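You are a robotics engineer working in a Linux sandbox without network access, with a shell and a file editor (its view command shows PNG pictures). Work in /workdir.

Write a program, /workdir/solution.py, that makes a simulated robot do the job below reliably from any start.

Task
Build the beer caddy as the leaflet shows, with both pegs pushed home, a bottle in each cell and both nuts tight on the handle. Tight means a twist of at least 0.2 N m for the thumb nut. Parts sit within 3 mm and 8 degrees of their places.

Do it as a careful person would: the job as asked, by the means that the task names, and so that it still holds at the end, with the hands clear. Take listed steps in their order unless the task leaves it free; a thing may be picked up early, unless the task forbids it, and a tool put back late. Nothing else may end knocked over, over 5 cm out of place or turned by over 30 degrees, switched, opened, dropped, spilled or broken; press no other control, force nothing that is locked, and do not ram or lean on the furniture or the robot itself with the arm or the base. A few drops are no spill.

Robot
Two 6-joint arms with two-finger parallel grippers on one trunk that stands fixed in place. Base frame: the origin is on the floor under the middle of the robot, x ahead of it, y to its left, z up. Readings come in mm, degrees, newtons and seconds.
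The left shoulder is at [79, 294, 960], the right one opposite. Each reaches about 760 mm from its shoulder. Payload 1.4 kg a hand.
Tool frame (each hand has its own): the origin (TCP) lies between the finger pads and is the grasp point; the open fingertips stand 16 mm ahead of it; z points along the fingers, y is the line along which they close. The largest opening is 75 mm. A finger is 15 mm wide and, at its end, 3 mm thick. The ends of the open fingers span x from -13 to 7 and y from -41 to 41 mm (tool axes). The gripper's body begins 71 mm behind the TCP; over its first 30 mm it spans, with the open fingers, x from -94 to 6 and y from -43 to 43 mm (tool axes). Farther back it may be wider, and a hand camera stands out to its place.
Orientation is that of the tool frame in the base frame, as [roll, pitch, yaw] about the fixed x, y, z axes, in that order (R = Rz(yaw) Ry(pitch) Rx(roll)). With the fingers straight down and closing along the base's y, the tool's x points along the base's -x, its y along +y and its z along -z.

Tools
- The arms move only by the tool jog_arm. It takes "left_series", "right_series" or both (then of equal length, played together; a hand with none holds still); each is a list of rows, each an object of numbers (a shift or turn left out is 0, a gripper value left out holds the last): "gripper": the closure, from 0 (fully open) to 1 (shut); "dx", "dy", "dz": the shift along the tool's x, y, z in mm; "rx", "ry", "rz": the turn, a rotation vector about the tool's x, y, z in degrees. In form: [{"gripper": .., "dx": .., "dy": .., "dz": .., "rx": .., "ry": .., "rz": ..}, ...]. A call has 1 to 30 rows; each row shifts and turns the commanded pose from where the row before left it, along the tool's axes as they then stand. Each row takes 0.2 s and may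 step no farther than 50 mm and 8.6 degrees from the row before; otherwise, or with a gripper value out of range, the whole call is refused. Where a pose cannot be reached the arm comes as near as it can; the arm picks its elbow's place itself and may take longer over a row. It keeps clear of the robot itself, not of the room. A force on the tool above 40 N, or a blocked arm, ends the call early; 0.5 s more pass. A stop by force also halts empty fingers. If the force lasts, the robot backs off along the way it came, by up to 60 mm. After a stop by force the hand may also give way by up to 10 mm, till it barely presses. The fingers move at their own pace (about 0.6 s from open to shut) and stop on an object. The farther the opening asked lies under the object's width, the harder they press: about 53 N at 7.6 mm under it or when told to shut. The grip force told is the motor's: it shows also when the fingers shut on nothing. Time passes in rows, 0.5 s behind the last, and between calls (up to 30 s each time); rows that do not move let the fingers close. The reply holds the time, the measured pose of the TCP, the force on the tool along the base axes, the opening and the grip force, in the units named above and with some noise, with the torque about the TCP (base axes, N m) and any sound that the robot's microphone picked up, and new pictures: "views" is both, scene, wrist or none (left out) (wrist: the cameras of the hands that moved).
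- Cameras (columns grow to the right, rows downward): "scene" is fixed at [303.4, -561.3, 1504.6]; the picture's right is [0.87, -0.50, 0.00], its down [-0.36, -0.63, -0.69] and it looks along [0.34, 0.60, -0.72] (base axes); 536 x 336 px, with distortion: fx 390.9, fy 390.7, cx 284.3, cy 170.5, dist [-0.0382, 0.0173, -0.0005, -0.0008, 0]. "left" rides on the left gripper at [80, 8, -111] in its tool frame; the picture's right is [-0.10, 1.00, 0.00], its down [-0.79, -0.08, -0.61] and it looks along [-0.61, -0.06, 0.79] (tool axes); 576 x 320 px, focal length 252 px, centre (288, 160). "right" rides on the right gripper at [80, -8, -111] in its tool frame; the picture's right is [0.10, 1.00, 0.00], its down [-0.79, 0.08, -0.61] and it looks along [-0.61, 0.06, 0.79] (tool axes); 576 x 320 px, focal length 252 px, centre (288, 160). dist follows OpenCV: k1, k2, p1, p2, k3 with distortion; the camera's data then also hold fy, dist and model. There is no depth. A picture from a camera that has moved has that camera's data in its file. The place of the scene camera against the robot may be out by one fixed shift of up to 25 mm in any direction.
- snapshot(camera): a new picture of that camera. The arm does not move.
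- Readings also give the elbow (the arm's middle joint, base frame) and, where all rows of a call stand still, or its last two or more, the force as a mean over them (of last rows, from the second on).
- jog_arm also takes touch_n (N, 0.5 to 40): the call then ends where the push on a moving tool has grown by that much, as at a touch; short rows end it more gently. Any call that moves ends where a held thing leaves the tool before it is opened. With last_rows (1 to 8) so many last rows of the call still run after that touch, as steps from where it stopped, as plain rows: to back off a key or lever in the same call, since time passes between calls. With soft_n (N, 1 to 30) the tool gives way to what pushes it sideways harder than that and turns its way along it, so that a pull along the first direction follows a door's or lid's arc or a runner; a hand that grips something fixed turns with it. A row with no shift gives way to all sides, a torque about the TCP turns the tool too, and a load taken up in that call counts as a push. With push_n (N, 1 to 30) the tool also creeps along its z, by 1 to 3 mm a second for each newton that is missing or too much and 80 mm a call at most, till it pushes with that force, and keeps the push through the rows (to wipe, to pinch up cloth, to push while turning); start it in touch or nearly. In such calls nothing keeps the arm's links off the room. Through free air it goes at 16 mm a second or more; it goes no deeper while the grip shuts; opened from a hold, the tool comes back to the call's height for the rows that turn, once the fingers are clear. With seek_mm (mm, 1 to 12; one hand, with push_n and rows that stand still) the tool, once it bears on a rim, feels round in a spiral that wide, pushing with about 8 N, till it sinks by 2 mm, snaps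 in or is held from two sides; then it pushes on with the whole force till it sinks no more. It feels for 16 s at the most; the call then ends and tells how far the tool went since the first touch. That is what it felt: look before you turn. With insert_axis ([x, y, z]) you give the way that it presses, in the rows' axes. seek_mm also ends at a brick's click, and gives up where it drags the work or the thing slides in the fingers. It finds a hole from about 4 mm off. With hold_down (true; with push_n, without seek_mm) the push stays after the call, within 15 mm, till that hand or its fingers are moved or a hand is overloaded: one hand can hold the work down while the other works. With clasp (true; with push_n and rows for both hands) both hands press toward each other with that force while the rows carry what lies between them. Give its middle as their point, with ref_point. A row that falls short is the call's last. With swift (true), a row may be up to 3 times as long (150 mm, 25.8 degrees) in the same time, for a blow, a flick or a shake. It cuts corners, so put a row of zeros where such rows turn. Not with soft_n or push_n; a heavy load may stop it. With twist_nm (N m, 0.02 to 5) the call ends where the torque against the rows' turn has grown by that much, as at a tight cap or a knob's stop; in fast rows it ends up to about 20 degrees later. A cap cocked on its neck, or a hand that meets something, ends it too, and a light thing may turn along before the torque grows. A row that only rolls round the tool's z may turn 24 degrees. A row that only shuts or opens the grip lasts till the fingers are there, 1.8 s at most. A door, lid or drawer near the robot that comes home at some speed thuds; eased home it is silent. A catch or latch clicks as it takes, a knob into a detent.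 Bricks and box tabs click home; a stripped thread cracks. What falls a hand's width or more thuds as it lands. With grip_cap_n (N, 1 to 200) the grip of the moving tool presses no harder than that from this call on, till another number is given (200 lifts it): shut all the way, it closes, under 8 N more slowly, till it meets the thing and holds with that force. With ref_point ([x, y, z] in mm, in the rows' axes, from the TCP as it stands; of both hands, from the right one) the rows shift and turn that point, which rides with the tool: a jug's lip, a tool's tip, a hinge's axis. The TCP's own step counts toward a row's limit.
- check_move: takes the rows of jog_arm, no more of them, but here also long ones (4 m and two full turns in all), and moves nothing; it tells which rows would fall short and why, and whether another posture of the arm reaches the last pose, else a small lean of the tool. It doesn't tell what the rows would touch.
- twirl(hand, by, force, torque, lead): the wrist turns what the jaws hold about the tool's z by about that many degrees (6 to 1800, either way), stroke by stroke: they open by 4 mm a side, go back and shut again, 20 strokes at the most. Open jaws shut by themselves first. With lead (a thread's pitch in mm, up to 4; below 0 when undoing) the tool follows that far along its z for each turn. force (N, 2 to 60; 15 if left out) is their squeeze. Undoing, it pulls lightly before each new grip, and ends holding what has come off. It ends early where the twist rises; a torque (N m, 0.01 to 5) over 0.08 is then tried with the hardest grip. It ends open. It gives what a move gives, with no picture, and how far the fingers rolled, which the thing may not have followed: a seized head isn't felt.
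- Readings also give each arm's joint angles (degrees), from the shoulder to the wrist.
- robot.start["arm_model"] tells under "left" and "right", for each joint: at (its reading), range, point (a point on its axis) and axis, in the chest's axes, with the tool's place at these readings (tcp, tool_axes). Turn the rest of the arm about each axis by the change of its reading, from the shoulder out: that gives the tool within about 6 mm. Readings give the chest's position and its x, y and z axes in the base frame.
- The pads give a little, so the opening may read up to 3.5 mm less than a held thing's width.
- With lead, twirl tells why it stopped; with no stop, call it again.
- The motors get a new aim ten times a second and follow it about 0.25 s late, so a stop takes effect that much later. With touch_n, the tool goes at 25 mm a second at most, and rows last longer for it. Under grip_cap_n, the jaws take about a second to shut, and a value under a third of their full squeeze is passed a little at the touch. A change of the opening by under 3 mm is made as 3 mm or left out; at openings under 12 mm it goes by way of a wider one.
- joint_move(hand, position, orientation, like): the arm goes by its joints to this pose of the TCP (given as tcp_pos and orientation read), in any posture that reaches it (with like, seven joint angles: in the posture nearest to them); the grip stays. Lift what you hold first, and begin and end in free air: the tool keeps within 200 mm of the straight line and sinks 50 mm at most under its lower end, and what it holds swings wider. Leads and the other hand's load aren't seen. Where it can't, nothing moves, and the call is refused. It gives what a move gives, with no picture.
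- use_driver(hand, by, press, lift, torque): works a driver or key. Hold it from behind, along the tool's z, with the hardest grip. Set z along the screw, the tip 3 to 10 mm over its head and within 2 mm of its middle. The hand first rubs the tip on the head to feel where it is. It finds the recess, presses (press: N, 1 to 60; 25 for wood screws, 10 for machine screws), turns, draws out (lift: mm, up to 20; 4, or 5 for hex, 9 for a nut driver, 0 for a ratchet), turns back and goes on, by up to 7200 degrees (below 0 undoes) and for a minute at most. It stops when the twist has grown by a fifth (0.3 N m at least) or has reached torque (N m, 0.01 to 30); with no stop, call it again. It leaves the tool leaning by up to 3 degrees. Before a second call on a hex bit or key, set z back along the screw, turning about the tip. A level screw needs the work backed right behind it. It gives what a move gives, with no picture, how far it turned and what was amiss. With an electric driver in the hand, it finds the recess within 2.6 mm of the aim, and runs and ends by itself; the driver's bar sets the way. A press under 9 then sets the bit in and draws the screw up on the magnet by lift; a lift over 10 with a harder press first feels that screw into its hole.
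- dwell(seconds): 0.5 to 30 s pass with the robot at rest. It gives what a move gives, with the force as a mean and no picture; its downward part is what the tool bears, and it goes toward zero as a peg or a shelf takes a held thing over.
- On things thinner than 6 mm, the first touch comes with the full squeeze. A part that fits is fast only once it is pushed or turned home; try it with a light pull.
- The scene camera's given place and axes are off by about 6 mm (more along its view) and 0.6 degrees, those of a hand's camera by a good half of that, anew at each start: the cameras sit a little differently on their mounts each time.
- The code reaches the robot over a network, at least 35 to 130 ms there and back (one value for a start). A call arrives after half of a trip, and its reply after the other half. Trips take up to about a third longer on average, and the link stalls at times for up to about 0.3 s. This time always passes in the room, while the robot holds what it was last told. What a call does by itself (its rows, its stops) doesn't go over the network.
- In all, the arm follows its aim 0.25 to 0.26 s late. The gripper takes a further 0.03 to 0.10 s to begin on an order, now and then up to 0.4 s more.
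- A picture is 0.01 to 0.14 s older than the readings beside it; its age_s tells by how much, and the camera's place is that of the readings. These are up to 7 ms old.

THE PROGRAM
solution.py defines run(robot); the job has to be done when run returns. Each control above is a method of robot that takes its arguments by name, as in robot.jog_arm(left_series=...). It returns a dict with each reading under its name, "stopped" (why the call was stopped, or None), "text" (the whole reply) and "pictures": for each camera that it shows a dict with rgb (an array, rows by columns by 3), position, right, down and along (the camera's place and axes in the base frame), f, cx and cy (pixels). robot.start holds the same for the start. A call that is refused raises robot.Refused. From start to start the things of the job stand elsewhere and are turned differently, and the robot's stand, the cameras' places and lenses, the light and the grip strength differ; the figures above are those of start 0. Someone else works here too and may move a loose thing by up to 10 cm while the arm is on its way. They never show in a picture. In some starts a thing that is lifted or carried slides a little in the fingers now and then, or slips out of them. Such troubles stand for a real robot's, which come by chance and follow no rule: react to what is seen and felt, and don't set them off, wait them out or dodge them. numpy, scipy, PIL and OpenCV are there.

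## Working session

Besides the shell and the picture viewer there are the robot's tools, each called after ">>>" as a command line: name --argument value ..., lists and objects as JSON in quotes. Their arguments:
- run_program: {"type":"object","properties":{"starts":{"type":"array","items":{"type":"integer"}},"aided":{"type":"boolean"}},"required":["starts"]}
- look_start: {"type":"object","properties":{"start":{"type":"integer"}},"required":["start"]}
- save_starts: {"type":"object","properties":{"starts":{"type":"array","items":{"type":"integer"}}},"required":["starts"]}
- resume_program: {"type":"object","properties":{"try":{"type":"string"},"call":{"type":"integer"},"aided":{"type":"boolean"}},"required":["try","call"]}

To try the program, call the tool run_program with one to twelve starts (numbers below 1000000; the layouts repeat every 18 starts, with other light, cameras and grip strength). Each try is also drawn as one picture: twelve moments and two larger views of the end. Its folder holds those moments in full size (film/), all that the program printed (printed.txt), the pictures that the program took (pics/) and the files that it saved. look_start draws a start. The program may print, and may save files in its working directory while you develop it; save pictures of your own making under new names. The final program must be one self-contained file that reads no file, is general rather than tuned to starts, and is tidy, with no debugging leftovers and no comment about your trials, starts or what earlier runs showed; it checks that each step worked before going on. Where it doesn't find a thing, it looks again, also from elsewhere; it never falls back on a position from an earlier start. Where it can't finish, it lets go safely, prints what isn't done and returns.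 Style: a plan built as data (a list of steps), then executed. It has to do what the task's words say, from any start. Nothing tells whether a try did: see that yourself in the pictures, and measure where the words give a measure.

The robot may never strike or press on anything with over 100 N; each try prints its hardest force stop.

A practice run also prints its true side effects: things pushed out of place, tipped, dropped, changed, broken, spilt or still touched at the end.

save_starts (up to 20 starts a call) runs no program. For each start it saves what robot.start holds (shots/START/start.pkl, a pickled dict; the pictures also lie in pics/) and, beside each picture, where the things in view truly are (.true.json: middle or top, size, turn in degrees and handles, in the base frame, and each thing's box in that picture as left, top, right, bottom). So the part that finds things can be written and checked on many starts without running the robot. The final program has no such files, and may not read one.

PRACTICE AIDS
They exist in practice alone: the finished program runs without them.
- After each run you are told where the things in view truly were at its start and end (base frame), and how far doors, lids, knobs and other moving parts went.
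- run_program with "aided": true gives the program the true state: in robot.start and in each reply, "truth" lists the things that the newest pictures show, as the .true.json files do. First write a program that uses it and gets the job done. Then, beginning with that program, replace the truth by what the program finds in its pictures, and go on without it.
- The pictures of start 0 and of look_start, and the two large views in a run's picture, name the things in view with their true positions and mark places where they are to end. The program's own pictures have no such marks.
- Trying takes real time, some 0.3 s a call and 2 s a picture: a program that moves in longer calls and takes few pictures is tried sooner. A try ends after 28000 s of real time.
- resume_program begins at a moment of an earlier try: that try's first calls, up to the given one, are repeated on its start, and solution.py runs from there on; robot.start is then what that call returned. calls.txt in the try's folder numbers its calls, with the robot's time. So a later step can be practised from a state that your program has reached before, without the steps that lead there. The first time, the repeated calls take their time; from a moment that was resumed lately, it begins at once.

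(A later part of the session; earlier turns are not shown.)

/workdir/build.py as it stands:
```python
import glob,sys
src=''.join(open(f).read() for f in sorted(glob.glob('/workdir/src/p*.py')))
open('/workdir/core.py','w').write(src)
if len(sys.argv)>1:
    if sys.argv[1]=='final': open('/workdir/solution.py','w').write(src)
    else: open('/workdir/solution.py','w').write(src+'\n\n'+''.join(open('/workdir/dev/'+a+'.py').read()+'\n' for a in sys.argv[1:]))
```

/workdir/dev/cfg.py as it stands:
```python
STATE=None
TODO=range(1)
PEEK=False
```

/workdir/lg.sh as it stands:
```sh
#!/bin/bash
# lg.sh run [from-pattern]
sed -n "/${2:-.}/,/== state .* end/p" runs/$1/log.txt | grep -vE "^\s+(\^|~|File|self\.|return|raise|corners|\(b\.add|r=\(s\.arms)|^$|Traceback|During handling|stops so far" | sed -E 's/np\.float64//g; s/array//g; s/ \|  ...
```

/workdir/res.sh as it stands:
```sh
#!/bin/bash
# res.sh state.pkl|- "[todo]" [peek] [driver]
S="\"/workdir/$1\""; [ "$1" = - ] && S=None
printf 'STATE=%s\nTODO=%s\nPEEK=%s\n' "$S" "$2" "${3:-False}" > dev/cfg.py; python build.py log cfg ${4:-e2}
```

>>> run_program --starts '[6,9]'

```text
start 6: the program ran to its end; ended at 85 s after 33 calls; force stops 0; side effects: none; picture: runs/033_start6/film.png
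truly, at the start (base frame, mm): caddy floor middle [599.0, -48.0, 752.0], turned -91.0 degrees; end board middle [645.0, 272.0, 862.0], turned -90.0 degrees; locking peg middle [546.0, -201.0, 749.0], turned -105.0 degrees; side slat middle [410.0, 220.0, 780.0], turned -90.0 degrees; end board middle [645.0, 208.0, 862.0], turned 90.0 degrees; locking peg middle [485.0, -221.0, 749.0], turned -67.0 degrees; side slat middle [462.0, 220.0, 780.0], turned -90.0 degrees; notched divider middle [465.0, -305.0, 780.0], turned 0.0 degrees; forked divider middle [514.0, 220.0, 776.0], turned -90.0 degrees; handle bar middle [471.0, 22.0, 748.0], turned 102.0 degrees; stubby bottle middle [710.0, -188.0, 824.0], turned 90.0 degrees; stubby bottle middle [736.0, -71.0, 824.0], turned 11.0 degrees; stubby bottle middle [627.0, -282.0, 824.0], turned 27.0 degrees; stubby bottle middle [405.0, -195.0, 824.0], turned 124.0 degrees; thumb nut middle [484.0, -396.0, 747.0], turned 67.0 degrees; thumb nut middle [446.0, -105.0, 747.0], turned 68.0 degrees
truly, at the end (base frame, mm): caddy floor middle [599.0, -48.0, 752.0], turned -91.0 degrees; end board middle [645.0, 272.0, 862.0], turned -90.0 degrees; locking peg middle [546.0, -201.0, 749.0], turned -105.0 degrees; side slat middle [410.0, 220.0, 780.0], turned -90.0 degrees; end board middle [645.0, 208.0, 862.0], turned 90.0 degrees; locking peg middle [485.0, -221.0, 749.0], turned -67.0 degrees; side slat middle [462.0, 220.0, 780.0], turned -90.0 degrees; notched divider middle [465.0, -305.0, 780.0], turned 0.0 degrees; forked divider middle [514.0, 220.0, 776.0], turned -90.0 degrees; handle bar middle [471.0, 22.0, 748.0], turned 102.0 degrees; stubby bottle middle [710.0, -188.0, 824.0], turned 90.0 degrees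; stubby bottle middle [736.0, -71.0, 824.0], turned 11.0 degrees; stubby bottle middle [627.0, -282.0, 824.0], turned 27.0 degrees; stubby bottle middle [405.0, -195.0, 824.0], turned 124.0 degrees; thumb nut middle [484.0, -396.0, 747.0], turned 67.0 degrees; thumb nut middle [446.0, -105.0, 747.0], turned 68.0 degrees
real 77 cpu 25

start 9: the program ran to its end; ended at 210 s after 101 calls; force stops 0; side effects: none; picture: runs/033_start9/film.png
truly, at the start (base frame, mm): caddy floor middle [655.0, -10.0, 752.0], turned -113.0 degrees; end board middle [645.0, 322.0, 862.0], turned -90.0 degrees; locking peg middle [504.0, -74.0, 749.0], turned -61.0 degrees; side slat middle [410.0, 270.0, 780.0], turned -90.0 degrees; end board middle [645.0, 258.0, 862.0], turned 90.0 degrees; locking peg middle [532.0, -203.0, 749.0], turned -111.0 degrees; side slat middle [462.0, 270.0, 780.0], turned -90.0 degrees; notched divider middle [465.0, -255.0, 780.0], turned 0.0 degrees; forked divider middle [514.0, 270.0, 776.0], turned -90.0 degrees; handle bar middle [507.0, 90.0, 748.0], turned 85.0 degrees; stubby bottle middle [618.0, -190.0, 824.0], turned -4.0 degrees; stubby bottle middle [777.0, -252.0, 824.0], turned 40.0 degrees; stubby bottle middle [375.0, -42.0, 824.0], turned 143.0 degrees; stubby bottle middle [663.0, -285.0, 824.0], turned -135.0 degrees; thumb nut middle [444.0, 112.0, 747.0], turned 65.0 degrees; thumb nut middle [373.0, -122.0, 747.0], turned -117.0 degrees
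truly, at the end (base frame, mm): caddy floor middle [442.0, 62.0, 752.0], turned -61.0 degrees; end board middle [645.0, 322.0, 862.0], turned -90.0 degrees; locking peg middle [446.0, -191.0, 749.0], turned 21.0 degrees; side slat middle [410.0, 270.0, 780.0], turned -90.0 degrees; end board middle [645.0, 258.0, 862.0], turned 90.0 degrees; locking peg middle [532.0, -203.0, 749.0], turned -111.0 degrees; side slat middle [462.0, 270.0, 780.0], turned -90.0 degrees; notched divider middle [465.0, -255.0, 780.0], turned 0.0 degrees; forked divider middle [514.0, 270.0, 776.0], turned -90.0 degrees; handle bar middle [596.0, 408.0, 748.0], turned -164.0 degrees; stubby bottle middle [618.0, -190.0, 824.0], turned -4.0 degrees; stubby bottle middle [777.0, -252.0, 824.0], turned 40.0 degrees; stubby bottle middle [424.0, 417.0, 824.0], turned -150.0 degrees; stubby bottle middle [663.0, -285.0, 824.0], turned -135.0 degrees; thumb nut middle [569.0, 193.0, 747.0], turned 87.0 degrees; thumb nut middle [373.0, -122.0, 747.0], turned -117.0 degrees
0: the peg has been moved
real 217 cpu 52
```

```bash
cd /workdir && ./res.sh - "range(len(PLAN))"
```

```text
(no output)
```

>>> run_program --starts '[0,6,9,10,11,12,13,14,15,16,17,21]'

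```text
start 0: the program ran to its end; ended at 1164 s after 546 calls; force stops 0; side effects: cd long is still touched; picture: runs/034_start0/film.png
truly, at the start (base frame, mm): caddy floor middle [545.0, 105.0, 752.0], turned -95.0 degrees; end board middle [595.0, 372.0, 862.0], turned -90.0 degrees; locking peg middle [488.0, -77.0, 749.0], turned -64.0 degrees; side slat middle [360.0, 320.0, 780.0], turned -90.0 degrees; end board middle [595.0, 308.0, 862.0], turned 90.0 degrees; locking peg middle [337.0, -39.0, 749.0], turned -96.0 degrees; side slat middle [412.0, 320.0, 780.0], turned -90.0 degrees; notched divider middle [415.0, -205.0, 780.0], turned 0.0 degrees; forked divider middle [464.0, 320.0, 776.0], turned -90.0 degrees; handle bar middle [408.0, 45.0, 748.0], turned -93.0 degrees; stubby bottle middle [608.0, -130.0, 824.0], turned -159.0 degrees; stubby bottle middle [684.0, 173.0, 824.0], turned 79.0 degrees; stubby bottle middle [772.0, -205.0, 824.0], turned -4.0 degrees; stubby bottle middle [610.0, -219.0, 824.0], turned -113.0 degrees; thumb nut middle [649.0, -59.0, 747.0], turned 141.0 degrees; thumb nut middle [367.0, -151.0, 747.0], turned -162.0 degrees
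truly, at the end (base frame, mm): caddy floor middle [382.0, 56.0, 752.0], turned 119.0 degrees; end board middle [416.0, -4.0, 863.0], turned 119.0 degrees; locking peg middle [423.0, -18.0, 754.0], turned -143.0 degrees; side slat middle [326.0, 24.0, 800.0], turned 119.0 degrees; end board middle [348.0, 116.0, 863.0], turned -61.0 degrees; locking peg middle [340.0, 130.0, 754.0], turned 22.0 degrees; side slat middle [438.0, 88.0, 800.0], turned 119.0 degrees; notched divider middle [382.0, 56.0, 791.0], turned 75.0 degrees; forked divider middle [379.0, 54.0, 848.0], turned -59.0 degrees; handle bar middle [426.0, 461.0, 748.0], turned 16.0 degrees; stubby bottle middle [608.0, -130.0, 824.0], turned -159.0 degrees; stubby bottle middle [684.0, 173.0, 824.0], turned 79.0 degrees; stubby bottle middle [772.0, -205.0, 824.0], turned -4.0 degrees; stubby bottle middle [610.0, -219.0, 824.0], turned -113.0 degrees; thumb nut middle [649.0, -59.0, 747.0], turned 141.0 degrees; thumb nut middle [367.0, -151.0, 747.0], turned -162.0 degrees
9: the forked divider does not go into its place
9: the left hand can't bring the forked divider to its place as it holds it
9: the left hand can't bring the forked divider to its place as it holds it
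9: an arm was stopped: joint 4 at its end (1 is at the shoulder)
9: the left hand can't bring the forked divider to its place as it holds it
9: the left hand can't bring the forked divider to its place as it holds it
9: the left arm has no free way
9: the left hand can't bring the forked divider to its place as it holds it
GAVE UP at 9
real 1580 cpu 155

start 6: the program ran to its end; ended at 1379 s after 759 calls; force stops 0; side effects: none; picture: runs/034_start6/film.png
truly, at the start (base frame, mm): caddy floor middle [599.0, -48.0, 752.0], turned -91.0 degrees; end board middle [645.0, 272.0, 862.0], turned -90.0 degrees; locking peg middle [546.0, -201.0, 749.0], turned -105.0 degrees; side slat middle [410.0, 220.0, 780.0], turned -90.0 degrees; end board middle [645.0, 208.0, 862.0], turned 90.0 degrees; locking peg middle [485.0, -221.0, 749.0], turned -67.0 degrees; side slat middle [462.0, 220.0, 780.0], turned -90.0 degrees; notched divider middle [465.0, -305.0, 780.0], turned 0.0 degrees; forked divider middle [514.0, 220.0, 776.0], turned -90.0 degrees; handle bar middle [471.0, 22.0, 748.0], turned 102.0 degrees; stubby bottle middle [710.0, -188.0, 824.0], turned 90.0 degrees; stubby bottle middle [736.0, -71.0, 824.0], turned 11.0 degrees; stubby bottle middle [627.0, -282.0, 824.0], turned 27.0 degrees; stubby bottle middle [405.0, -195.0, 824.0], turned 124.0 degrees; thumb nut middle [484.0, -396.0, 747.0], turned 67.0 degrees; thumb nut middle [446.0, -105.0, 747.0], turned 68.0 degrees
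truly, at the end (base frame, mm): caddy floor middle [436.0, 8.0, 752.0], turned 119.0 degrees; end board middle [467.0, -50.0, 862.0], turned 119.0 degrees; locking peg middle [476.0, -66.0, 754.0], turned -144.0 degrees; end board middle [404.0, 66.0, 862.0], turned -61.0 degrees; locking peg middle [395.0, 82.0, 754.0], turned 20.0 degrees; side slat middle [379.0, -24.0, 800.0], turned -61.0 degrees; handle bar middle [435.0, 8.0, 957.0], turned 119.0 degrees; stubby bottle middle [422.0, -35.0, 848.0], turned 60.0 degrees; stubby bottle middle [392.0, 22.0, 848.0], turned 42.0 degrees; stubby bottle middle [450.0, 51.0, 848.0], turned 81.0 degrees; stubby bottle middle [476.0, -4.0, 848.0], turned 115.0 degrees; thumb nut middle [484.0, -396.0, 747.0], turned 67.0 degrees; thumb nut middle [467.0, -50.0, 978.0], turned 97.0 degrees; white hose middle [435.0, -496.0, 744.0]
4: the caddy's path is not free
16: there is no place to which the nut can be moved
16: there is no place to which the nut can be moved
16: there is no place to which the nut can be moved
16: the nut is not where it was
16: there is no place to which the nut can be moved
16: there is no place to which the nut can be moved
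16: there is no place to which the nut can be moved
16: there is no place to which the nut can be moved
GAVE UP at 16
real 1907 cpu 281

start 9: the program ran to its end; ended at 1990 s after 1280 calls; force stops 0; side effects: none; picture: runs/034_start9/film.png
truly, at the start (base frame, mm): caddy floor middle [655.0, -10.0, 752.0], turned -113.0 degrees; end board middle [645.0, 322.0, 862.0], turned -90.0 degrees; locking peg middle [504.0, -74.0, 749.0], turned -61.0 degrees; side slat middle [410.0, 270.0, 780.0], turned -90.0 degrees; end board middle [645.0, 258.0, 862.0], turned 90.0 degrees; locking peg middle [532.0, -203.0, 749.0], turned -111.0 degrees; side slat middle [462.0, 270.0, 780.0], turned -90.0 degrees; notched divider middle [465.0, -255.0, 780.0], turned 0.0 degrees; forked divider middle [514.0, 270.0, 776.0], turned -90.0 degrees; handle bar middle [507.0, 90.0, 748.0], turned 85.0 degrees; stubby bottle middle [618.0, -190.0, 824.0], turned -4.0 degrees; stubby bottle middle [777.0, -252.0, 824.0], turned 40.0 degrees; stubby bottle middle [375.0, -42.0, 824.0], turned 143.0 degrees; stubby bottle middle [663.0, -285.0, 824.0], turned -135.0 degrees; thumb nut middle [444.0, 112.0, 747.0], turned 65.0 degrees; thumb nut middle [373.0, -122.0, 747.0], turned -117.0 degrees
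truly, at the end (base frame, mm): caddy floor middle [436.0, 55.0, 752.0], turned 132.0 degrees; end board middle [479.0, 6.0, 862.0], turned 132.0 degrees; locking peg middle [379.0, 118.0, 754.0], turned -146.0 degrees; side slat middle [388.0, 12.0, 800.0], turned -48.0 degrees; end board middle [392.0, 104.0, 862.0], turned -48.0 degrees; locking peg middle [493.0, -8.0, 754.0], turned -145.0 degrees; side slat middle [484.0, 98.0, 800.0], turned -48.0 degrees; notched divider middle [436.0, 55.0, 792.0], turned 42.0 degrees; forked divider middle [436.0, 55.0, 796.0], turned -48.0 degrees; handle bar middle [436.0, 56.0, 957.0], turned 132.0 degrees; stubby bottle middle [440.0, 99.0, 848.0], turned 40.0 degrees; stubby bottle middle [392.0, 56.0, 848.0], turned 97.0 degrees; stubby bottle middle [481.0, 52.0, 848.0], turned 142.0 degrees; stubby bottle middle [433.0, 11.0, 848.0], turned -137.0 degrees; thumb nut middle [392.0, 104.0, 972.0], turned 31.0 degrees; thumb nut middle [479.0, 6.0, 972.0], turned -136.0 degrees
17: an arm was stopped: stopped in row 4 (left hand): the held thing left the tool; the commanded pose is now the measured one
17: an arm was stopped: stopped in row 4 (left hand): the held thing left the tool; the commanded pose is now the measured one
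17: an arm was stopped: stopped in row 4 (left hand): the held thing left the tool; the commanded pose is now the measured one
17: an arm was stopped: stopped in row 3 (left hand): the held thing left the tool; the commanded pose is now the measured one
18: an arm was stopped: stopped in row 3 (left hand): the held thing left the tool; the commanded pose is now the measured one
18: an arm was stopped: stopped in row 3 (left hand): the held thing left the tool; the commanded pose is now the measured one
19: an arm was stopped: stopped in row 4 (left hand): the held thing left the tool; the commanded pose is now the measured one
19: an arm was stopped: stopped in row 4 (left hand): the held thing left the tool; the commanded pose is now the measured one
19: an arm was stopped: stopped in row 4 (left hand): the held thing left the tool; the commanded pose is now the measured one
real 2729 cpu 192

start 10: the program ran to its end; ended at 1750 s after 1075 calls; force stops 0; side effects: none; picture: runs/034_start10/film.png
truly, at the start (base frame, mm): caddy floor middle [468.0, 171.0, 752.0], turned 75.0 degrees; end board middle [495.0, 422.0, 862.0], turned -90.0 degrees; locking peg middle [355.0, -23.0, 749.0], turned -89.0 degrees; side slat middle [260.0, 370.0, 780.0], turned -90.0 degrees; end board middle [495.0, 358.0, 862.0], turned 90.0 degrees; locking peg middle [296.0, -62.0, 749.0], turned -77.0 degrees; side slat middle [312.0, 370.0, 780.0], turned -90.0 degrees; notched divider middle [315.0, -155.0, 780.0], turned 0.0 degrees; forked divider middle [364.0, 370.0, 776.0], turned -90.0 degrees; handle bar middle [294.0, 199.0, 748.0], turned -69.0 degrees; stubby bottle middle [566.0, -8.0, 824.0], turned -113.0 degrees; stubby bottle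 middle [568.0, -161.0, 824.0], turned 109.0 degrees; stubby bottle middle [433.0, -64.0, 824.0], turned 134.0 degrees; stubby bottle middle [263.0, 56.0, 824.0], turned 158.0 degrees; thumb nut middle [332.0, -207.0, 747.0], turned 75.0 degrees; thumb nut middle [243.0, -119.0, 747.0], turned 136.0 degrees
truly, at the end (base frame, mm): caddy floor middle [415.0, 134.0, 752.0], turned -86.0 degrees; end board middle [419.0, 68.0, 862.0], turned 94.0 degrees; locking peg middle [421.0, 49.0, 754.0], turned -169.0 degrees; side slat middle [350.0, 129.0, 800.0], turned 94.0 degrees; end board middle [410.0, 199.0, 862.0], turned -86.0 degrees; locking peg middle [409.0, 218.0, 754.0], turned -3.0 degrees; side slat middle [479.0, 138.0, 800.0], turned 94.0 degrees; notched divider middle [414.0, 134.0, 792.0], turned 4.0 degrees; forked divider middle [414.0, 134.0, 796.0], turned 93.0 degrees; handle bar middle [415.0, 134.0, 957.0], turned -86.0 degrees; stubby bottle middle [383.0, 102.0, 848.0], turned -108.0 degrees; stubby bottle middle [381.0, 162.0, 848.0], turned 156.0 degrees; stubby bottle middle [449.0, 106.0, 848.0], turned 92.0 degrees; stubby bottle middle [445.0, 165.0, 848.0], turned 149.0 degrees; thumb nut middle [410.0, 199.0, 972.0], turned 98.0 degrees; thumb nut middle [419.0, 68.0, 972.0], turned 148.0 degrees
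real 2392 cpu 162

start 11: the program ran to its end; ended at 365 s after 190 calls; force stops 0; side effects: none; picture: runs/034_start11/film.png
truly, at the start (base frame, mm): caddy floor middle [602.0, -29.0, 752.0], turned -108.0 degrees; end board middle [595.0, 322.0, 862.0], turned -90.0 degrees; locking peg middle [350.0, -71.0, 749.0], turned -84.0 degrees; side slat middle [360.0, 270.0, 780.0], turned -90.0 degrees; end board middle [595.0, 258.0, 862.0], turned 90.0 degrees; locking peg middle [410.0, -203.0, 749.0], turned -109.0 degrees; side slat middle [412.0, 270.0, 780.0], turned -90.0 degrees; notched divider middle [415.0, -255.0, 780.0], turned 0.0 degrees; forked divider middle [464.0, 270.0, 776.0], turned -90.0 degrees; handle bar middle [457.0, 146.0, 748.0], turned 175.0 degrees; stubby bottle middle [621.0, -197.0, 824.0], turned 109.0 degrees; stubby bottle middle [795.0, -269.0, 824.0], turned -3.0 degrees; stubby bottle middle [369.0, 20.0, 824.0], turned 155.0 degrees; stubby bottle middle [586.0, -294.0, 824.0], turned 169.0 degrees; thumb nut middle [355.0, -185.0, 747.0], turned 44.0 degrees; thumb nut middle [458.0, 25.0, 747.0], turned -24.0 degrees
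truly, at the end (base frame, mm): caddy floor middle [403.0, 8.0, 752.0], turned -55.0 degrees; end board middle [365.0, 62.0, 863.0], turned -55.0 degrees; locking peg middle [535.0, -189.0, 749.0], turned -28.0 degrees; side slat middle [360.0, 270.0, 780.0], turned -90.0 degrees; end board middle [438.0, -48.0, 865.0], turned 126.0 degrees; locking peg middle [410.0, -203.0, 749.0], turned -109.0 degrees; side slat middle [412.0, 270.0, 780.0], turned -90.0 degrees; notched divider middle [415.0, -255.0, 780.0], turned 0.0 degrees; forked divider middle [464.0, 270.0, 776.0], turned -90.0 degrees; handle bar middle [457.0, 146.0, 748.0], turned 175.0 degrees; stubby bottle middle [621.0, -197.0, 824.0], turned 109.0 degrees; stubby bottle middle [795.0, -269.0, 824.0], turned -3.0 degrees; stubby bottle middle [487.0, 397.0, 824.0], turned -146.0 degrees; stubby bottle middle [586.0, -294.0, 824.0], turned 169.0 degrees; thumb nut middle [355.0, -185.0, 747.0], turned 44.0 degrees; thumb nut middle [350.0, 412.0, 747.0], turned 16.0 degrees
3: there is no place to which the peg can be moved
3: there is no place to which the peg can be moved
3: there is no place to which the peg can be moved
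3: there is no place to which the peg can be moved
3: there is no place to which the peg can be moved
3: there is no place to which the peg can be moved
3: there is no place to which the peg can be moved
3: there is no place to which the peg can be moved
GAVE UP at 3
real 890 cpu 187

start 12: the program ran to its end; ended at 2063 s after 1283 calls; force stops 0; side effects: none; picture: runs/034_start12/film.png
truly, at the start (base frame, mm): caddy floor middle [576.0, 173.0, 752.0], turned 92.0 degrees; end board middle [545.0, 422.0, 862.0], turned -90.0 degrees; locking peg middle [455.0, 37.0, 749.0], turned -77.0 degrees; side slat middle [310.0, 370.0, 780.0], turned -90.0 degrees; end board middle [545.0, 358.0, 862.0], turned 90.0 degrees; locking peg middle [368.0, -100.0, 749.0], turned -121.0 degrees; side slat middle [362.0, 370.0, 780.0], turned -90.0 degrees; notched divider middle [365.0, -155.0, 780.0], turned 0.0 degrees; forked divider middle [414.0, 370.0, 776.0], turned -90.0 degrees; handle bar middle [296.0, 200.0, 748.0], turned -114.0 degrees; stubby bottle middle [406.0, 175.0, 824.0], turned 148.0 degrees; stubby bottle middle [560.0, -175.0, 824.0], turned 98.0 degrees; stubby bottle middle [384.0, -205.0, 824.0], turned 106.0 degrees; stubby bottle middle [537.0, -47.0, 824.0], turned -121.0 degrees; thumb nut middle [316.0, 2.0, 747.0], turned 7.0 degrees; thumb nut middle [406.0, 85.0, 747.0], turned 21.0 degrees
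truly, at the end (base frame, mm): caddy floor middle [361.0, 77.0, 752.0], turned -54.0 degrees; end board middle [400.0, 24.0, 862.0], turned 126.0 degrees; locking peg middle [311.0, 146.0, 754.0], turned -152.0 degrees; side slat middle [414.0, 115.0, 800.0], turned 126.0 degrees; end board middle [323.0, 130.0, 862.0], turned -54.0 degrees; locking peg middle [411.0, 8.0, 754.0], turned 44.0 degrees; side slat middle [309.0, 40.0, 800.0], turned 126.0 degrees; notched divider middle [361.0, 77.0, 792.0], turned 36.0 degrees; forked divider middle [361.0, 77.0, 796.0], turned 125.0 degrees; handle bar middle [362.0, 78.0, 957.0], turned -54.0 degrees; stubby bottle middle [404.0, 71.0, 848.0], turned 114.0 degrees; stubby bottle middle [369.0, 120.0, 848.0], turned -178.0 degrees; stubby bottle middle [318.0, 85.0, 848.0], turned 153.0 degrees; stubby bottle middle [353.0, 35.0, 848.0], turned -127.0 degrees; thumb nut middle [400.0, 24.0, 972.0], turned -109.0 degrees; thumb nut middle [323.0, 130.0, 972.0], turned 8.0 degrees
12: an arm was stopped: stopped in row 6 (left hand): the held thing left the tool; the commanded pose is now the measured one
16: an arm was stopped: stopped in row 7 (right hand): the held thing left the tool; the commanded pose is now the measured one
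19: an arm was stopped: stopped in row 4 (left hand): the held thing left the tool; the commanded pose is now the measured one
19: an arm was stopped: stopped in row 4 (left hand): the held thing left the tool; the commanded pose is now the measured one
real 2744 cpu 217

start 13: the program ran to its end; ended at 1866 s after 833 calls; force stops 0; side effects: none; picture: runs/034_start13/film.png
truly, at the start (base frame, mm): caddy floor middle [561.0, 32.0, 752.0], turned 11.0 degrees; end board middle [545.0, 272.0, 862.0], turned -90.0 degrees; locking peg middle [348.0, -112.0, 749.0], turned -89.0 degrees; side slat middle [310.0, 220.0, 780.0], turned -90.0 degrees; end board middle [545.0, 208.0, 862.0], turned 90.0 degrees; locking peg middle [427.0, -180.0, 749.0], turned -75.0 degrees; side slat middle [362.0, 220.0, 780.0], turned -90.0 degrees; notched divider middle [365.0, -305.0, 780.0], turned 0.0 degrees; forked divider middle [414.0, 220.0, 776.0], turned -90.0 degrees; handle bar middle [353.0, 62.0, 748.0], turned -8.0 degrees; stubby bottle middle [605.0, -178.0, 824.0], turned 133.0 degrees; stubby bottle middle [719.0, -300.0, 824.0], turned 3.0 degrees; stubby bottle middle [518.0, -236.0, 824.0], turned -6.0 degrees; stubby bottle middle [400.0, -36.0, 824.0], turned -170.0 degrees; thumb nut middle [353.0, -353.0, 747.0], turned 119.0 degrees; thumb nut middle [479.0, -168.0, 747.0], turned -154.0 degrees
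truly, at the end (base frame, mm): caddy floor middle [353.0, -47.0, 752.0], turned -58.0 degrees; end board middle [388.0, -103.0, 862.0], turned 122.0 degrees; locking peg middle [398.0, -119.0, 754.0], turned -140.0 degrees; side slat middle [407.0, -13.0, 800.0], turned -58.0 degrees; end board middle [317.0, 8.0, 863.0], turned -58.0 degrees; locking peg middle [308.0, 24.0, 754.0], turned -140.0 degrees; side slat middle [298.0, -82.0, 800.0], turned -58.0 degrees; notched divider middle [354.0, -50.0, 792.0], turned 32.0 degrees; forked divider middle [414.0, 220.0, 776.0], turned -90.0 degrees; handle bar middle [406.0, 360.0, 748.0], turned 12.0 degrees; stubby bottle middle [605.0, -178.0, 824.0], turned 133.0 degrees; stubby bottle middle [719.0, -300.0, 824.0], turned 3.0 degrees; stubby bottle middle [527.0, -115.0, 824.0], turned 9.0 degrees; stubby bottle middle [534.0, -20.0, 824.0], turned -157.0 degrees; thumb nut middle [353.0, -353.0, 747.0], turned 119.0 degrees; thumb nut middle [479.0, -168.0, 747.0], turned -154.0 degrees
8: the notched divider is not seen at its place
8: not found: notched divider
8: not found: notched divider
8: not found: notched divider
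8: not found: notched divider
8: not found: notched divider
8: not found: notched divider
8: not found: notched divider
GAVE UP at 8
real 2170 cpu 385

start 14: the program ran to its end; ended at 1758 s after 1070 calls; force stops 0; side effects: none; picture: runs/034_start14/film.png
truly, at the start (base frame, mm): caddy floor middle [536.0, 63.0, 752.0], turned -110.0 degrees; end board middle [545.0, 322.0, 862.0], turned -90.0 degrees; locking peg middle [476.0, -199.0, 749.0], turned -106.0 degrees; side slat middle [310.0, 270.0, 780.0], turned -90.0 degrees; end board middle [545.0, 258.0, 862.0], turned 90.0 degrees; locking peg middle [380.0, -136.0, 749.0], turned -92.0 degrees; side slat middle [362.0, 270.0, 780.0], turned -90.0 degrees; notched divider middle [365.0, -255.0, 780.0], turned 0.0 degrees; forked divider middle [414.0, 270.0, 776.0], turned -90.0 degrees; handle bar middle [343.0, 32.0, 748.0], turned 98.0 degrees; stubby bottle middle [586.0, -159.0, 824.0], turned -157.0 degrees; stubby bottle middle [298.0, -171.0, 824.0], turned 51.0 degrees; stubby bottle middle [426.0, -311.0, 824.0], turned -85.0 degrees; stubby bottle middle [685.0, -241.0, 824.0], turned -65.0 degrees; thumb nut middle [547.0, -281.0, 747.0], turned -154.0 degrees; thumb nut middle [502.0, -297.0, 747.0], turned 173.0 degrees
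truly, at the end (base frame, mm): caddy floor middle [360.0, -26.0, 752.0], turned 112.0 degrees; end board middle [385.0, -86.0, 862.0], turned 112.0 degrees; locking peg middle [392.0, -105.0, 754.0], turned 15.0 degrees; side slat middle [301.0, -50.0, 800.0], turned -68.0 degrees; end board middle [335.0, 35.0, 863.0], turned -68.0 degrees; locking peg middle [328.0, 53.0, 754.0], turned -151.0 degrees; side slat middle [420.0, -1.0, 800.0], turned -68.0 degrees; notched divider middle [360.0, -26.0, 792.0], turned 22.0 degrees; forked divider middle [360.0, -26.0, 796.0], turned -65.0 degrees; handle bar middle [361.0, -26.0, 957.0], turned 112.0 degrees; stubby bottle middle [375.0, 13.0, 848.0], turned -90.0 degrees; stubby bottle middle [402.0, -42.0, 848.0], turned 41.0 degrees; stubby bottle middle [343.0, -68.0, 848.0], turned -111.0 degrees; stubby bottle middle [318.0, -11.0, 848.0], turned -10.0 degrees; thumb nut middle [335.0, 35.0, 978.0], turned -24.0 degrees; thumb nut middle [385.0, -87.0, 972.0], turned 175.0 degrees
3: the bottle has been moved
3: the bottle has been moved
10: the bottle does not go into its place
17: an arm was stopped: stopped in row 4 (right hand): the held thing left the tool; the commanded pose is now the measured one
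17: an arm was stopped: stopped in row 4 (right hand): the held thing left the tool; the commanded pose is now the measured one
17: an arm was stopped: stopped in row 4 (right hand): the held thing left the tool; the commanded pose is now the measured one
17: an arm was stopped: stopped in row 4 (right hand): the held thing left the tool; the commanded pose is now the measured one
17: an arm was stopped: stopped in row 4 (right hand): the held thing left the tool; the commanded pose is now the measured one
17: an arm was stopped: stopped in row 4 (right hand): the held thing left the tool; the commanded pose is now the measured one
17: an arm was stopped: stopped in row 4 (right hand): the held thing left the tool; the commanded pose is now the measured one
17: an arm was stopped: stopped in row 4 (right hand): the held thing left the tool; the commanded pose is now the measured one
GAVE UP at 17
real 2408 cpu 198

start 15: the program ran to its end; ended at 1940 s after 1217 calls; force stops 0; side effects: none; picture: runs/034_start15/film.png
truly, at the start (base frame, mm): caddy floor middle [526.0, -38.0, 752.0], turned -92.0 degrees; end board middle [545.0, 272.0, 862.0], turned -90.0 degrees; locking peg middle [403.0, -199.0, 749.0], turned -89.0 degrees; side slat middle [310.0, 220.0, 780.0], turned -90.0 degrees; end board middle [545.0, 208.0, 862.0], turned 90.0 degrees; locking peg middle [362.0, -220.0, 749.0], turned -81.0 degrees; side slat middle [362.0, 220.0, 780.0], turned -90.0 degrees; notched divider middle [365.0, -305.0, 780.0], turned 0.0 degrees; forked divider middle [414.0, 220.0, 776.0], turned -90.0 degrees; handle bar middle [391.0, 111.0, 748.0], turned -1.0 degrees; stubby bottle middle [605.0, 125.0, 824.0], turned -128.0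 degrees; stubby bottle middle [582.0, -271.0, 824.0], turned 179.0 degrees; stubby bottle middle [483.0, -191.0, 824.0], turned 144.0 degrees; stubby bottle middle [365.0, -92.0, 824.0], turned -117.0 degrees; thumb nut middle [446.0, -265.0, 747.0], turned -107.0 degrees; thumb nut middle [283.0, -58.0, 747.0], turned 129.0 degrees
truly, at the end (base frame, mm): caddy floor middle [349.0, -27.0, 752.0], turned 120.0 degrees; end board middle [383.0, -84.0, 862.0], turned 120.0 degrees; locking peg middle [393.0, -101.0, 754.0], turned 23.0 degrees; side slat middle [405.0, 5.0, 800.0], turned -59.0 degrees; end board middle [316.0, 29.0, 862.0], turned -60.0 degrees; locking peg middle [306.0, 46.0, 754.0], turned 23.0 degrees; side slat middle [294.0, -60.0, 800.0], turned -59.0 degrees; notched divider middle [349.0, -27.0, 792.0], turned 30.0 degrees; handle bar middle [349.0, -27.0, 957.0], turned -60.0 degrees; stubby bottle middle [393.0, -36.0, 848.0], turned 156.0 degrees; stubby bottle middle [304.0, -16.0, 848.0], turned -109.0 degrees; stubby bottle middle [336.0, -70.0, 848.0], turned -166.0 degrees; stubby bottle middle [362.0, 16.0, 848.0], turned -83.0 degrees; thumb nut middle [316.0, 29.0, 972.0], turned -104.0 degrees; thumb nut middle [382.0, -84.0, 972.0], turned 41.0 degrees; white hose middle [335.0, -496.0, 744.0]
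18: an arm was stopped: stopped in row 4 (right hand): the held thing left the tool; the commanded pose is now the measured one
18: an arm was stopped: stopped in row 4 (right hand): the held thing left the tool; the commanded pose is now the measured one
18: an arm was stopped: stopped in row 4 (right hand): the held thing left the tool; the commanded pose is now the measured one
19: an arm was stopped: stopped in row 3 (right hand): the held thing left the tool; the commanded pose is now the measured one
19: an arm was stopped: stopped in row 4 (right hand): the held thing left the tool; the commanded pose is now the measured one
real 2659 cpu 214

start 16: the program ran to its end; ended at 1420 s after 740 calls; force stops 0; side effects: none; picture: runs/034_start16/film.png
truly, at the start (base frame, mm): caddy floor middle [549.0, 153.0, 752.0], turned 180.0 degrees; end board middle [545.0, 422.0, 862.0], turned -90.0 degrees; locking peg middle [465.0, -37.0, 749.0], turned -99.0 degrees; side slat middle [310.0, 370.0, 780.0], turned -90.0 degrees; end board middle [545.0, 358.0, 862.0], turned 90.0 degrees; locking peg middle [405.0, -68.0, 749.0], turned -60.0 degrees; side slat middle [362.0, 370.0, 780.0], turned -90.0 degrees; notched divider middle [365.0, -155.0, 780.0], turned 0.0 degrees; forked divider middle [414.0, 370.0, 776.0], turned -90.0 degrees; handle bar middle [379.0, 122.0, 748.0], turned -100.0 degrees; stubby bottle middle [627.0, -47.0, 824.0], turned -105.0 degrees; stubby bottle middle [565.0, -146.0, 824.0], turned -156.0 degrees; stubby bottle middle [535.0, -47.0, 824.0], turned -77.0 degrees; stubby bottle middle [736.0, -180.0, 824.0], turned 10.0 degrees; thumb nut middle [394.0, 258.0, 747.0], turned -55.0 degrees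; thumb nut middle [319.0, -22.0, 747.0], turned -18.0 degrees
truly, at the end (base frame, mm): caddy floor middle [348.0, 67.0, 752.0], turned -58.0 degrees; end board middle [383.0, 11.0, 862.0], turned 122.0 degrees; locking peg middle [393.0, -5.0, 754.0], turned -140.0 degrees; side slat middle [402.0, 101.0, 800.0], turned 122.0 degrees; end board middle [312.0, 122.0, 862.0], turned -58.0 degrees; locking peg middle [303.0, 138.0, 754.0], turned 25.0 degrees; side slat middle [294.0, 31.0, 800.0], turned 122.0 degrees; notched divider middle [348.0, 67.0, 792.0], turned 33.0 degrees; forked divider middle [348.0, 67.0, 796.0], turned 124.0 degrees; handle bar middle [445.0, 492.0, 748.0], turned 0.0 degrees; stubby bottle middle [392.0, 59.0, 848.0], turned -140.0 degrees; stubby bottle middle [355.0, 110.0, 848.0], turned -82.0 degrees; stubby bottle middle [339.0, 24.0, 848.0], turned -76.0 degrees; stubby bottle middle [303.0, 74.0, 848.0], turned 58.0 degrees; thumb nut middle [394.0, 258.0, 747.0], turned -55.0 degrees; thumb nut middle [315.0, -96.0, 747.0], turned -26.0 degrees
4: there is no place to which the nut can be moved
4: there is no place to which the nut can be moved
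13: the bottle is not seen at its place
13: the bottle is not seen at its place
13: the bottle is not seen at its place
13: the bottle is not seen at its place
13: the bottle is not where it was
13: the bottle is not where it was
13: the bottle is not where it was
13: the bottle is not where it was
GAVE UP at 13
real 1944 cpu 260

start 17: the program ran to its end; ended at 2072 s after 1191 calls; force stops 0; side effects: none; picture: runs/034_start17/film.png
truly, at the start (base frame, mm): caddy floor middle [488.0, 101.0, 752.0], turned -43.0 degrees; end board middle [545.0, 372.0, 862.0], turned -90.0 degrees; locking peg middle [402.0, -82.0, 749.0], turned -93.0 degrees; side slat middle [310.0, 320.0, 780.0], turned -90.0 degrees; end board middle [545.0, 308.0, 862.0], turned 90.0 degrees; locking peg middle [347.0, -80.0, 749.0], turned -90.0 degrees; side slat middle [362.0, 320.0, 780.0], turned -90.0 degrees; notched divider middle [365.0, -205.0, 780.0], turned 0.0 degrees; forked divider middle [414.0, 320.0, 776.0], turned -90.0 degrees; handle bar middle [325.0, 56.0, 748.0], turned 87.0 degrees; stubby bottle middle [625.0, -79.0, 824.0], turned -37.0 degrees; stubby bottle middle [599.0, -182.0, 824.0], turned -94.0 degrees; stubby bottle middle [488.0, -91.0, 824.0], turned -71.0 degrees; stubby bottle middle [476.0, -231.0, 824.0], turned -99.0 degrees; thumb nut middle [434.0, -165.0, 747.0], turned 113.0 degrees; thumb nut middle [282.0, -162.0, 747.0], turned 82.0 degrees
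truly, at the end (base frame, mm): caddy floor middle [378.0, 26.0, 752.0], turned 116.0 degrees; end board middle [407.0, -33.0, 863.0], turned 116.0 degrees; locking peg middle [415.0, -50.0, 754.0], turned -147.0 degrees; side slat middle [321.0, -3.0, 800.0], turned 116.0 degrees; end board middle [349.0, 85.0, 863.0], turned -64.0 degrees; locking peg middle [340.0, 102.0, 754.0], turned 19.0 degrees; side slat middle [436.0, 54.0, 800.0], turned 116.0 degrees; notched divider middle [378.0, 25.0, 792.0], turned 26.0 degrees; forked divider middle [378.0, 25.0, 796.0], turned 116.0 degrees; handle bar middle [378.0, 25.0, 957.0], turned 117.0 degrees; stubby bottle middle [337.0, 41.0, 848.0], turned 2.0 degrees; stubby bottle middle [420.0, 12.0, 848.0], turned -98.0 degrees; stubby bottle middle [362.0, -16.0, 848.0], turned -67.0 degrees; stubby bottle middle [392.0, 66.0, 848.0], turned -8.0 degrees; thumb nut middle [349.0, 85.0, 978.0], turned 127.0 degrees; thumb nut middle [407.0, -33.0, 972.0], turned 68.0 degrees
3: the peg is not where it was
11: an arm was stopped: stopped in row 27 (right hand): the arm was blocked; the commanded pose is now the measured one
11: an arm was stopped: stopped in row 13 (right hand): the arm was blocked; the commanded pose is now the measured one
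17: an arm was stopped: stopped in row 4 (right hand): the held thing left the tool; the commanded pose is now the measured one
17: an arm was stopped: stopped in row 4 (right hand): the held thing left the tool; the commanded pose is now the measured one
17: an arm was stopped: stopped in row 4 (right hand): the held thing left the tool; the commanded pose is now the measured one
17: an arm was stopped: stopped in row 3 (right hand): the held thing left the tool; the commanded pose is now the measured one
17: an arm was stopped: stopped in row 4 (right hand): the held thing left the tool; the commanded pose is now the measured one
17: an arm was stopped: stopped in row 4 (right hand): the held thing left the tool; the commanded pose is now the measured one
17: an arm was stopped: stopped in row 4 (right hand): the held thing left the tool; the commanded pose is now the measured one
17: an arm was stopped: stopped in row 4 (right hand): the held thing left the tool; the commanded pose is now the measured one
GAVE UP at 17
real 2703 cpu 222

start 21: the program ran to its end; ended at 1895 s after 852 calls; force stops 0; side effects: none; picture: runs/034_start21/film.png
truly, at the start (base frame, mm): caddy floor middle [495.0, 50.0, 752.0], turned -156.0 degrees; end board middle [545.0, 322.0, 862.0], turned -90.0 degrees; locking peg middle [430.0, -194.0, 749.0], turned -113.0 degrees; side slat middle [310.0, 270.0, 780.0], turned -90.0 degrees; end board middle [545.0, 258.0, 862.0], turned 90.0 degrees; locking peg middle [408.0, -114.0, 749.0], turned -86.0 degrees; side slat middle [362.0, 270.0, 780.0], turned -90.0 degrees; notched divider middle [365.0, -255.0, 780.0], turned 0.0 degrees; forked divider middle [414.0, 270.0, 776.0], turned -90.0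 degrees; handle bar middle [337.0, 79.0, 748.0], turned -88.0 degrees; stubby bottle middle [607.0, -161.0, 824.0], turned 74.0 degrees; stubby bottle middle [580.0, -282.0, 824.0], turned 100.0 degrees; stubby bottle middle [516.0, -113.0, 824.0], turned -138.0 degrees; stubby bottle middle [499.0, -202.0, 824.0], turned 94.0 degrees; thumb nut middle [315.0, -149.0, 747.0], turned 165.0 degrees; thumb nut middle [317.0, -312.0, 747.0], turned 44.0 degrees
truly, at the end (base frame, mm): caddy floor middle [414.0, -10.0, 752.0], turned 126.0 degrees; end board middle [452.0, -64.0, 863.0], turned 126.0 degrees; locking peg middle [365.0, 58.0, 754.0], turned 43.0 degrees; side slat middle [466.0, 27.0, 800.0], turned -54.0 degrees; end board middle [375.0, 43.0, 862.0], turned -54.0 degrees; locking peg middle [463.0, -79.0, 754.0], turned 43.0 degrees; side slat middle [361.0, -48.0, 800.0], turned -54.0 degrees; notched divider middle [415.0, -13.0, 792.0], turned 36.0 degrees; forked divider middle [414.0, 270.0, 776.0], turned -90.0 degrees; handle bar middle [467.0, 395.0, 748.0], turned 9.0 degrees; stubby bottle middle [621.0, -116.0, 824.0], turned 68.0 degrees; stubby bottle middle [580.0, -282.0, 824.0], turned 100.0 degrees; stubby bottle middle [649.0, 169.0, 824.0], turned -123.0 degrees; stubby bottle middle [597.0, -21.0, 824.0], turned 107.0 degrees; thumb nut middle [315.0, -149.0, 747.0], turned 165.0 degrees; thumb nut middle [317.0, -312.0, 747.0], turned 44.0 degrees
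3: the handle is not where it was
4: the caddy's path is not free
8: the notched divider is not seen at its place
8: not found: notched divider
8: not found: notched divider
8: not found: notched divider
8: not found: notched divider
8: not found: notched divider
8: not found: notched divider
8: not found: notched divider
GAVE UP at 8
real 2147 cpu 366
```

```bash
cd /workdir && W=150 ./lg.sh 034_start14 "step 16 True" | grep -v "^ move" | head -90 | cut -c1-130
```

```text
== state 770 t=1347.4 step 16 True
stroke right 145.0 [100, 90, 80, 70, 60, 50, 40, 30, 20, 10, 0, -10, -20, -30]
 look 772 right 0.1s handle:0.50/45 nut:0.81/26
 look 775 right 0.1s nut:0.63/28
 nut [-67.03 -0.46 230.93] [-0.39 0.3 0.99]
 twist -0.01 0.00 [-0.03 0. 0.04] [1.3 0.4 2.6] [0.17 0.58 0.4 ] 24.1
 twist 0.02 0.00 [0.01 0.04 0.07] [0.5 0.9 2.7] [0.11 0.85 0.58] 24.1
 twist -0.01 0.00 [-0.05 0.05 0.03] [0.3 1.1 2.2] [0.39 0.85 0.75] 24.1
 twist -0.04 0.00 [ 0.09 -0.13 0.01] [-0.2 -1.2 0.7] [0.27 0.9 0.95] 23.8
 twist -0.05 0.00 [-0.01 -0.1 0.01] [-0.1 -0.6 1.9] [0.4 0.87 1.3 ] 23.8
 twist -0.02 0.00 [-0.09 0.07 0.04] [ 0.1 -1.5 0.8] [ 0.55 -0.06 1.36] 23.8
 look 786 right 0.1s handle:0.56/48 nut:0.66/31
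 nut [-67.07 -0.41 231.12] [ 0.48 0.44 -0.65]
 twist 0.01 0.00 [ 0.04 -0.07 0.04] [1.9 0.1 1.4] [ 0.35 0.46 -0.96] 24.6
 twist -0.01 0.00 [-0.06 0.08 0.09] [2.6 0.9 0.7] [ 0.65 0.3 -1.24] 24.6
 twist -0.02 0.00 [-0.04 -0.01 0.05] [0.6 0.5 1.8] [ 0.57 0.79 -0.82] 24.6
 twist -0.01 0.00 [0.01 0.01 0.02] [ 0.5 -0.9 -0.2] [ 0.38 0.87 -0.54] 24.6
 twist -0.01 0.00 [-0.03 -0.05 0.06] [-0.5 -1.2 -0.4] [ 0.36 0.38 -0.47] 24.6
 twist -0.03 0.00 [-0.07 0.05 0.03] [ 0. -2.3 1.1] [ 0.3 0.16 -0.28] 24.6
 look 797 right 0.1s nut:0.63/32
 nut [-67.22 -0.26 231.06] [-1.24 -0.84 0.04]
 twist -0.04 0.00 [0.01 0.07 0.03] [1.6 0.1 3.2] [-0.76 -1.53 0.1 ] 23.8
 twist -0.02 0.00 [ 0.06 -0.01 0.05] [-0.1 -0.6 3. ] [-1.37 -0.4 0.18] 23.8
 twist -0.02 0.00 [0. 0.07 0.03] [0.7 1.1 1.7] [-1.45 -0.18 0.27] 23.8
 twist -0.02 0.00 [ 0.07 -0.1 0.04] [ 0.3 -0.1 1.5] [-1.5 0.66 0.81] 23.8
 twist -0.01 0.00 [0.03 0.07 0.03] [-0.7 -1.2 -0.1] [-1.57 0.92 0.67] 23.8
 twist -0.03 0.00 [-0.04 -0.01 0. ] [-0.5 -1.3 0.4] [-0.88 1.23 0.84] 23.8
 look 807 right 0.1s handle:0.59/51 nut:0.63/31
 nut [-67.43 -0.63 230.48] [-0.23 0.04 -0.76]
 twist -0.04 0.00 [0.01 0.12 0.01] [2.2 0.4 0.6] [-0.27 0.23 -0.94] 24.4
 twist -0.01 0.00 [0.01 0.02 0.04] [ 2. 0.6 -0.1] [ 0.36 0.59 -1.15] 24.4
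 twist -0.02 0.00 [0.01 0.06 0.02] [1.9 0.2 0.8] [ 0.77 0.71 -0.69] 24.4
 twist -0.01 0.00 [0.03 0. 0.05] [-0.5 -0.2 0.7] [ 0.31 0.9 -0.8 ] 24.4
 twist -0.03 0.00 [0.06 0.03 0.07] [-0.1 -1.7 1. ] [ 0.43 0.74 -0.61] 24.4
 twist -0.03 0.00 [-0.02 0.05 0.01] [ 1.2 -2.2 0.9] [ 0.4 0.66 -0.57] 24.4
 look 818 right 0.1s slat:0.55/5 handle:0.58/50 nut:0.64/32
 nut [-67.42 -0.8 230.34] [-1.19 -0.7 0.17]
 twist -0.00 0.00 [ 0.01 -0.03 0.08] [1.2 0.3 2.1] [-1.13 -1.41 0.07] 23.8
 twist -0.02 0.00 [-0.02 -0.02 0.05] [0.5 0.6 1.9] [-1.66 -1.17 0.13] 23.8
 twist 0.01 0.00 [-0.06 0. 0.07] [1.1 0.4 0.9] [-2.15 -0.72 0.33] 23.8
 twist 0.01 0.00 [ 0.08 -0.12 0.07] [-1.2 -1.7 0.4] [-2.37 0.26 0.36] 23.8
 twist -0.01 0.00 [ 0.08 -0.05 0.06] [-1.5 -2. -0.1] [-2.27 0.86 0.79] 23.8
 twist 0.02 0.00 [ 0.02 -0.02 0.08] [-2.5 -1.5 0.6] [-1.49 0.75 1.1 ] 23.8
 look 828 right 0.1s slat:0.50/5 handle:0.56/49 nut:0.65/32
 nut [-67.66 -0.73 229.9 ] [0.02 0.48 1.04]
 twist 0.01 0.00 [-0.03 -0.15 0.06] [ 1.4 -0.6 3.1] [-0.82 -0.51 0.34] 23.8
 twist 0.00 0.00 [ 0.07 -0.09 0.06] [1.4 0.6 2.4] [-0.96 -0.47 0.35] 23.8
 twist -0.00 0.00 [ 0.02 -0.07 0.04] [ 1.4 -0.4 2.1] [-0.92 -0.35 0.45] 23.8
 twist 0.01 0.00 [-0.01 0.06 0.04] [-1. -0.7 0.7] [-1.2 -0.38 0.46] 23.8
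 twist 0.00 0.00 [-0.04 0.04 0.05] [-0.1 -0.8 0.8] [-1.35 -0.08 0.91] 23.8
 twist 0.01 0.00 [-0.04 0.06 0.02] [-0.1 -1. 0.5] [-0.86 0.5 1.02] 23.8
 look 840 right 0.1s slat:0.49/5 handle:0.58/42 nut:0.64/32
 nut [-67.7 -0.6 229.4] [-1.14 -0.54 0.01]
 twist -0.00 0.00 [-0.03 0.02 0.04] [1.3 0.1 2.2] [ 0.22 -0.8 -0.43] 24.4
 twist -0.01 0.00 [-0.04 0.04 0.04] [1.8 0.4 1.4] [ 0.18 0.16 -0.13] 24.4
 twist -0.01 0.00 [0.04 0.1 0.05] [2.7 0.3 2.5] [ 0.39 0.29 -0.07] 24.4
 twist -0.00 0.00 [0.04 0.04 0.06] [-0.5 -1. -0.1] [-0.33 0.52 0.38] 24.4
 twist -0.04 0.00 [ 0.03 -0.02 0.01] [-1.1 -1. -0.2] [0.35 0.92 0.21] 24.4
 twist -0.01 0.00 [-0.04 0.09 0.04] [ 1. -1. 1.1] [0.29 0.45 0.7 ] 24.4
 look 850 right 0.1s slat:0.54/5 handle:0.58/46 nut:0.49/32
 nut [-67.47 -0.6 229.21] [-0.49 -1.3 0.14]
 twist -0.06 0.00 [-0.01 0.1 0. ] [ 2. -0.4 1.9] [-0.65 -0.91 -0.33] 24.6
 twist 0.00 0.00 [ 0.03 -0.02 0.04] [1.3 0.1 2.2] [-0.52 0.1 -0.42] 24.6
 twist 0.00 0.00 [0. 0.09 0.05] [2.3 0.6 2.2] [-0.57 0.05 0.04] 24.6
 twist -0.02 0.00 [0. 0. 0.03] [ 0. -0.5 0.3] [-0.48 -0.1 -0.15] 24.6
 twist -0.04 0.00 [ 0.05 -0.09 0. ] [-1.4 -2.6 0.1] [-0.35 0.53 0.04] 24.6
 twist -0.05 0.00 [ 0.07 -0.01 -0.01] [-1. -1.5 0.8] [-0.45 0.69 0.79] 24.6
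 look 860 right 0.1s slat:0.55/5 handle:0.57/44 nut:0.58/32
 nut [-67.47 -0.43 229.03] [ 0.49 -1.27 0.09]
 twist -0.03 0.00 [0. 0.04 0.05] [1.8 0.3 3.1] [-0.17 -1.43 -0.42] 24.1
 twist -0.00 0.00 [-0.03 0.14 0.06] [2.7 0.7 2.6] [-0.46 -0.91 -0.09] 24.1
 twist -0.02 0.00 [-0.01 0.07 0.02] [1.6 0.7 1.6] [-0.54 -0.37 -0.1 ] 24.1
 twist -0.02 0.00 [ 0.01 -0.03 0.07] [-0.2 -2.2 -0.1] [-0.41 -0.13 -0.11] 24.1
 twist 0.00 0.00 [-0.05 -0.03 0.05] [1.1 0.3 0.8] [-0.45 -0.33 0.26] 24.1
 twist 0.05 0.00 [-0.03 0.1 0.05] [ 0.1 -0.8 1.3] [-0.55 0.37 0.66] 24.1
 look 872 right 0.1s slat:0.49/5 handle:0.59/44 nut:0.62/32
 nut [-67.54 -0.3 228.75] [-0.07 0.07 1.48]
 twist 0.01 0.00 [ 0.1 -0.09 0.05] [ 0.8 -0.3 1.7] [-0.32 0.89 0.87] 23.8
 twist -0.01 0.00 [ 0.03 -0.05 0.04] [2.2 0.7 2.5] [ 0.36 -0.38 0.81] 23.8
 twist 0.01 0.00 [ 0.01 -0.04 0.07] [-0.1 0. 1.1] [0.48 0.31 1.03] 23.8
 twist 0.01 0.00 [-0.03 0.05 0.04] [-0.8 -0.9 0.1] [0.06 0.05 1.26] 23.8
 twist -0.02 0.00 [ 0.03 -0.03 0.02] [0.5 0.1 1.9] [0.62 0.05 1.59] 23.8
 twist 0.00 0.00 [-0.01 0.01 0.04] [-0.8 -0.8 1.5] [0.35 0.21 1.72] 23.8
 look 883 right 0.1s slat:0.48/5 nut:0.55/30
 nut [-67.64 -0.51 228.48] [-0.33 -0.22 1.02]
 twist -0.01 0.00 [ 0.03 -0.03 0.03] [0.9 0.6 3. ] [-0.78 -1.11 0.39] 23.8
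 twist -0.03 0.00 [ 0.04 -0.03 0.01] [1.1 0.5 1.8] [-1.25 -1.36 0.54] 23.8
 twist 0.00 0.00 [0. 0. 0.05] [ 1.3 -1.3 2.6] [-1.79 -0.14 0.97] 23.8
 twist 0.00 0.00 [ 0.07 -0.09 0.02] [-1.3 -1.9 0.2] [-1.76 0.05 1.02] 23.8
 twist -0.03 0.00 [ 0.06 0.01 -0.03] [-1.8 -1.3 0.9] [-1.83 1.12 1.28] 23.8
```

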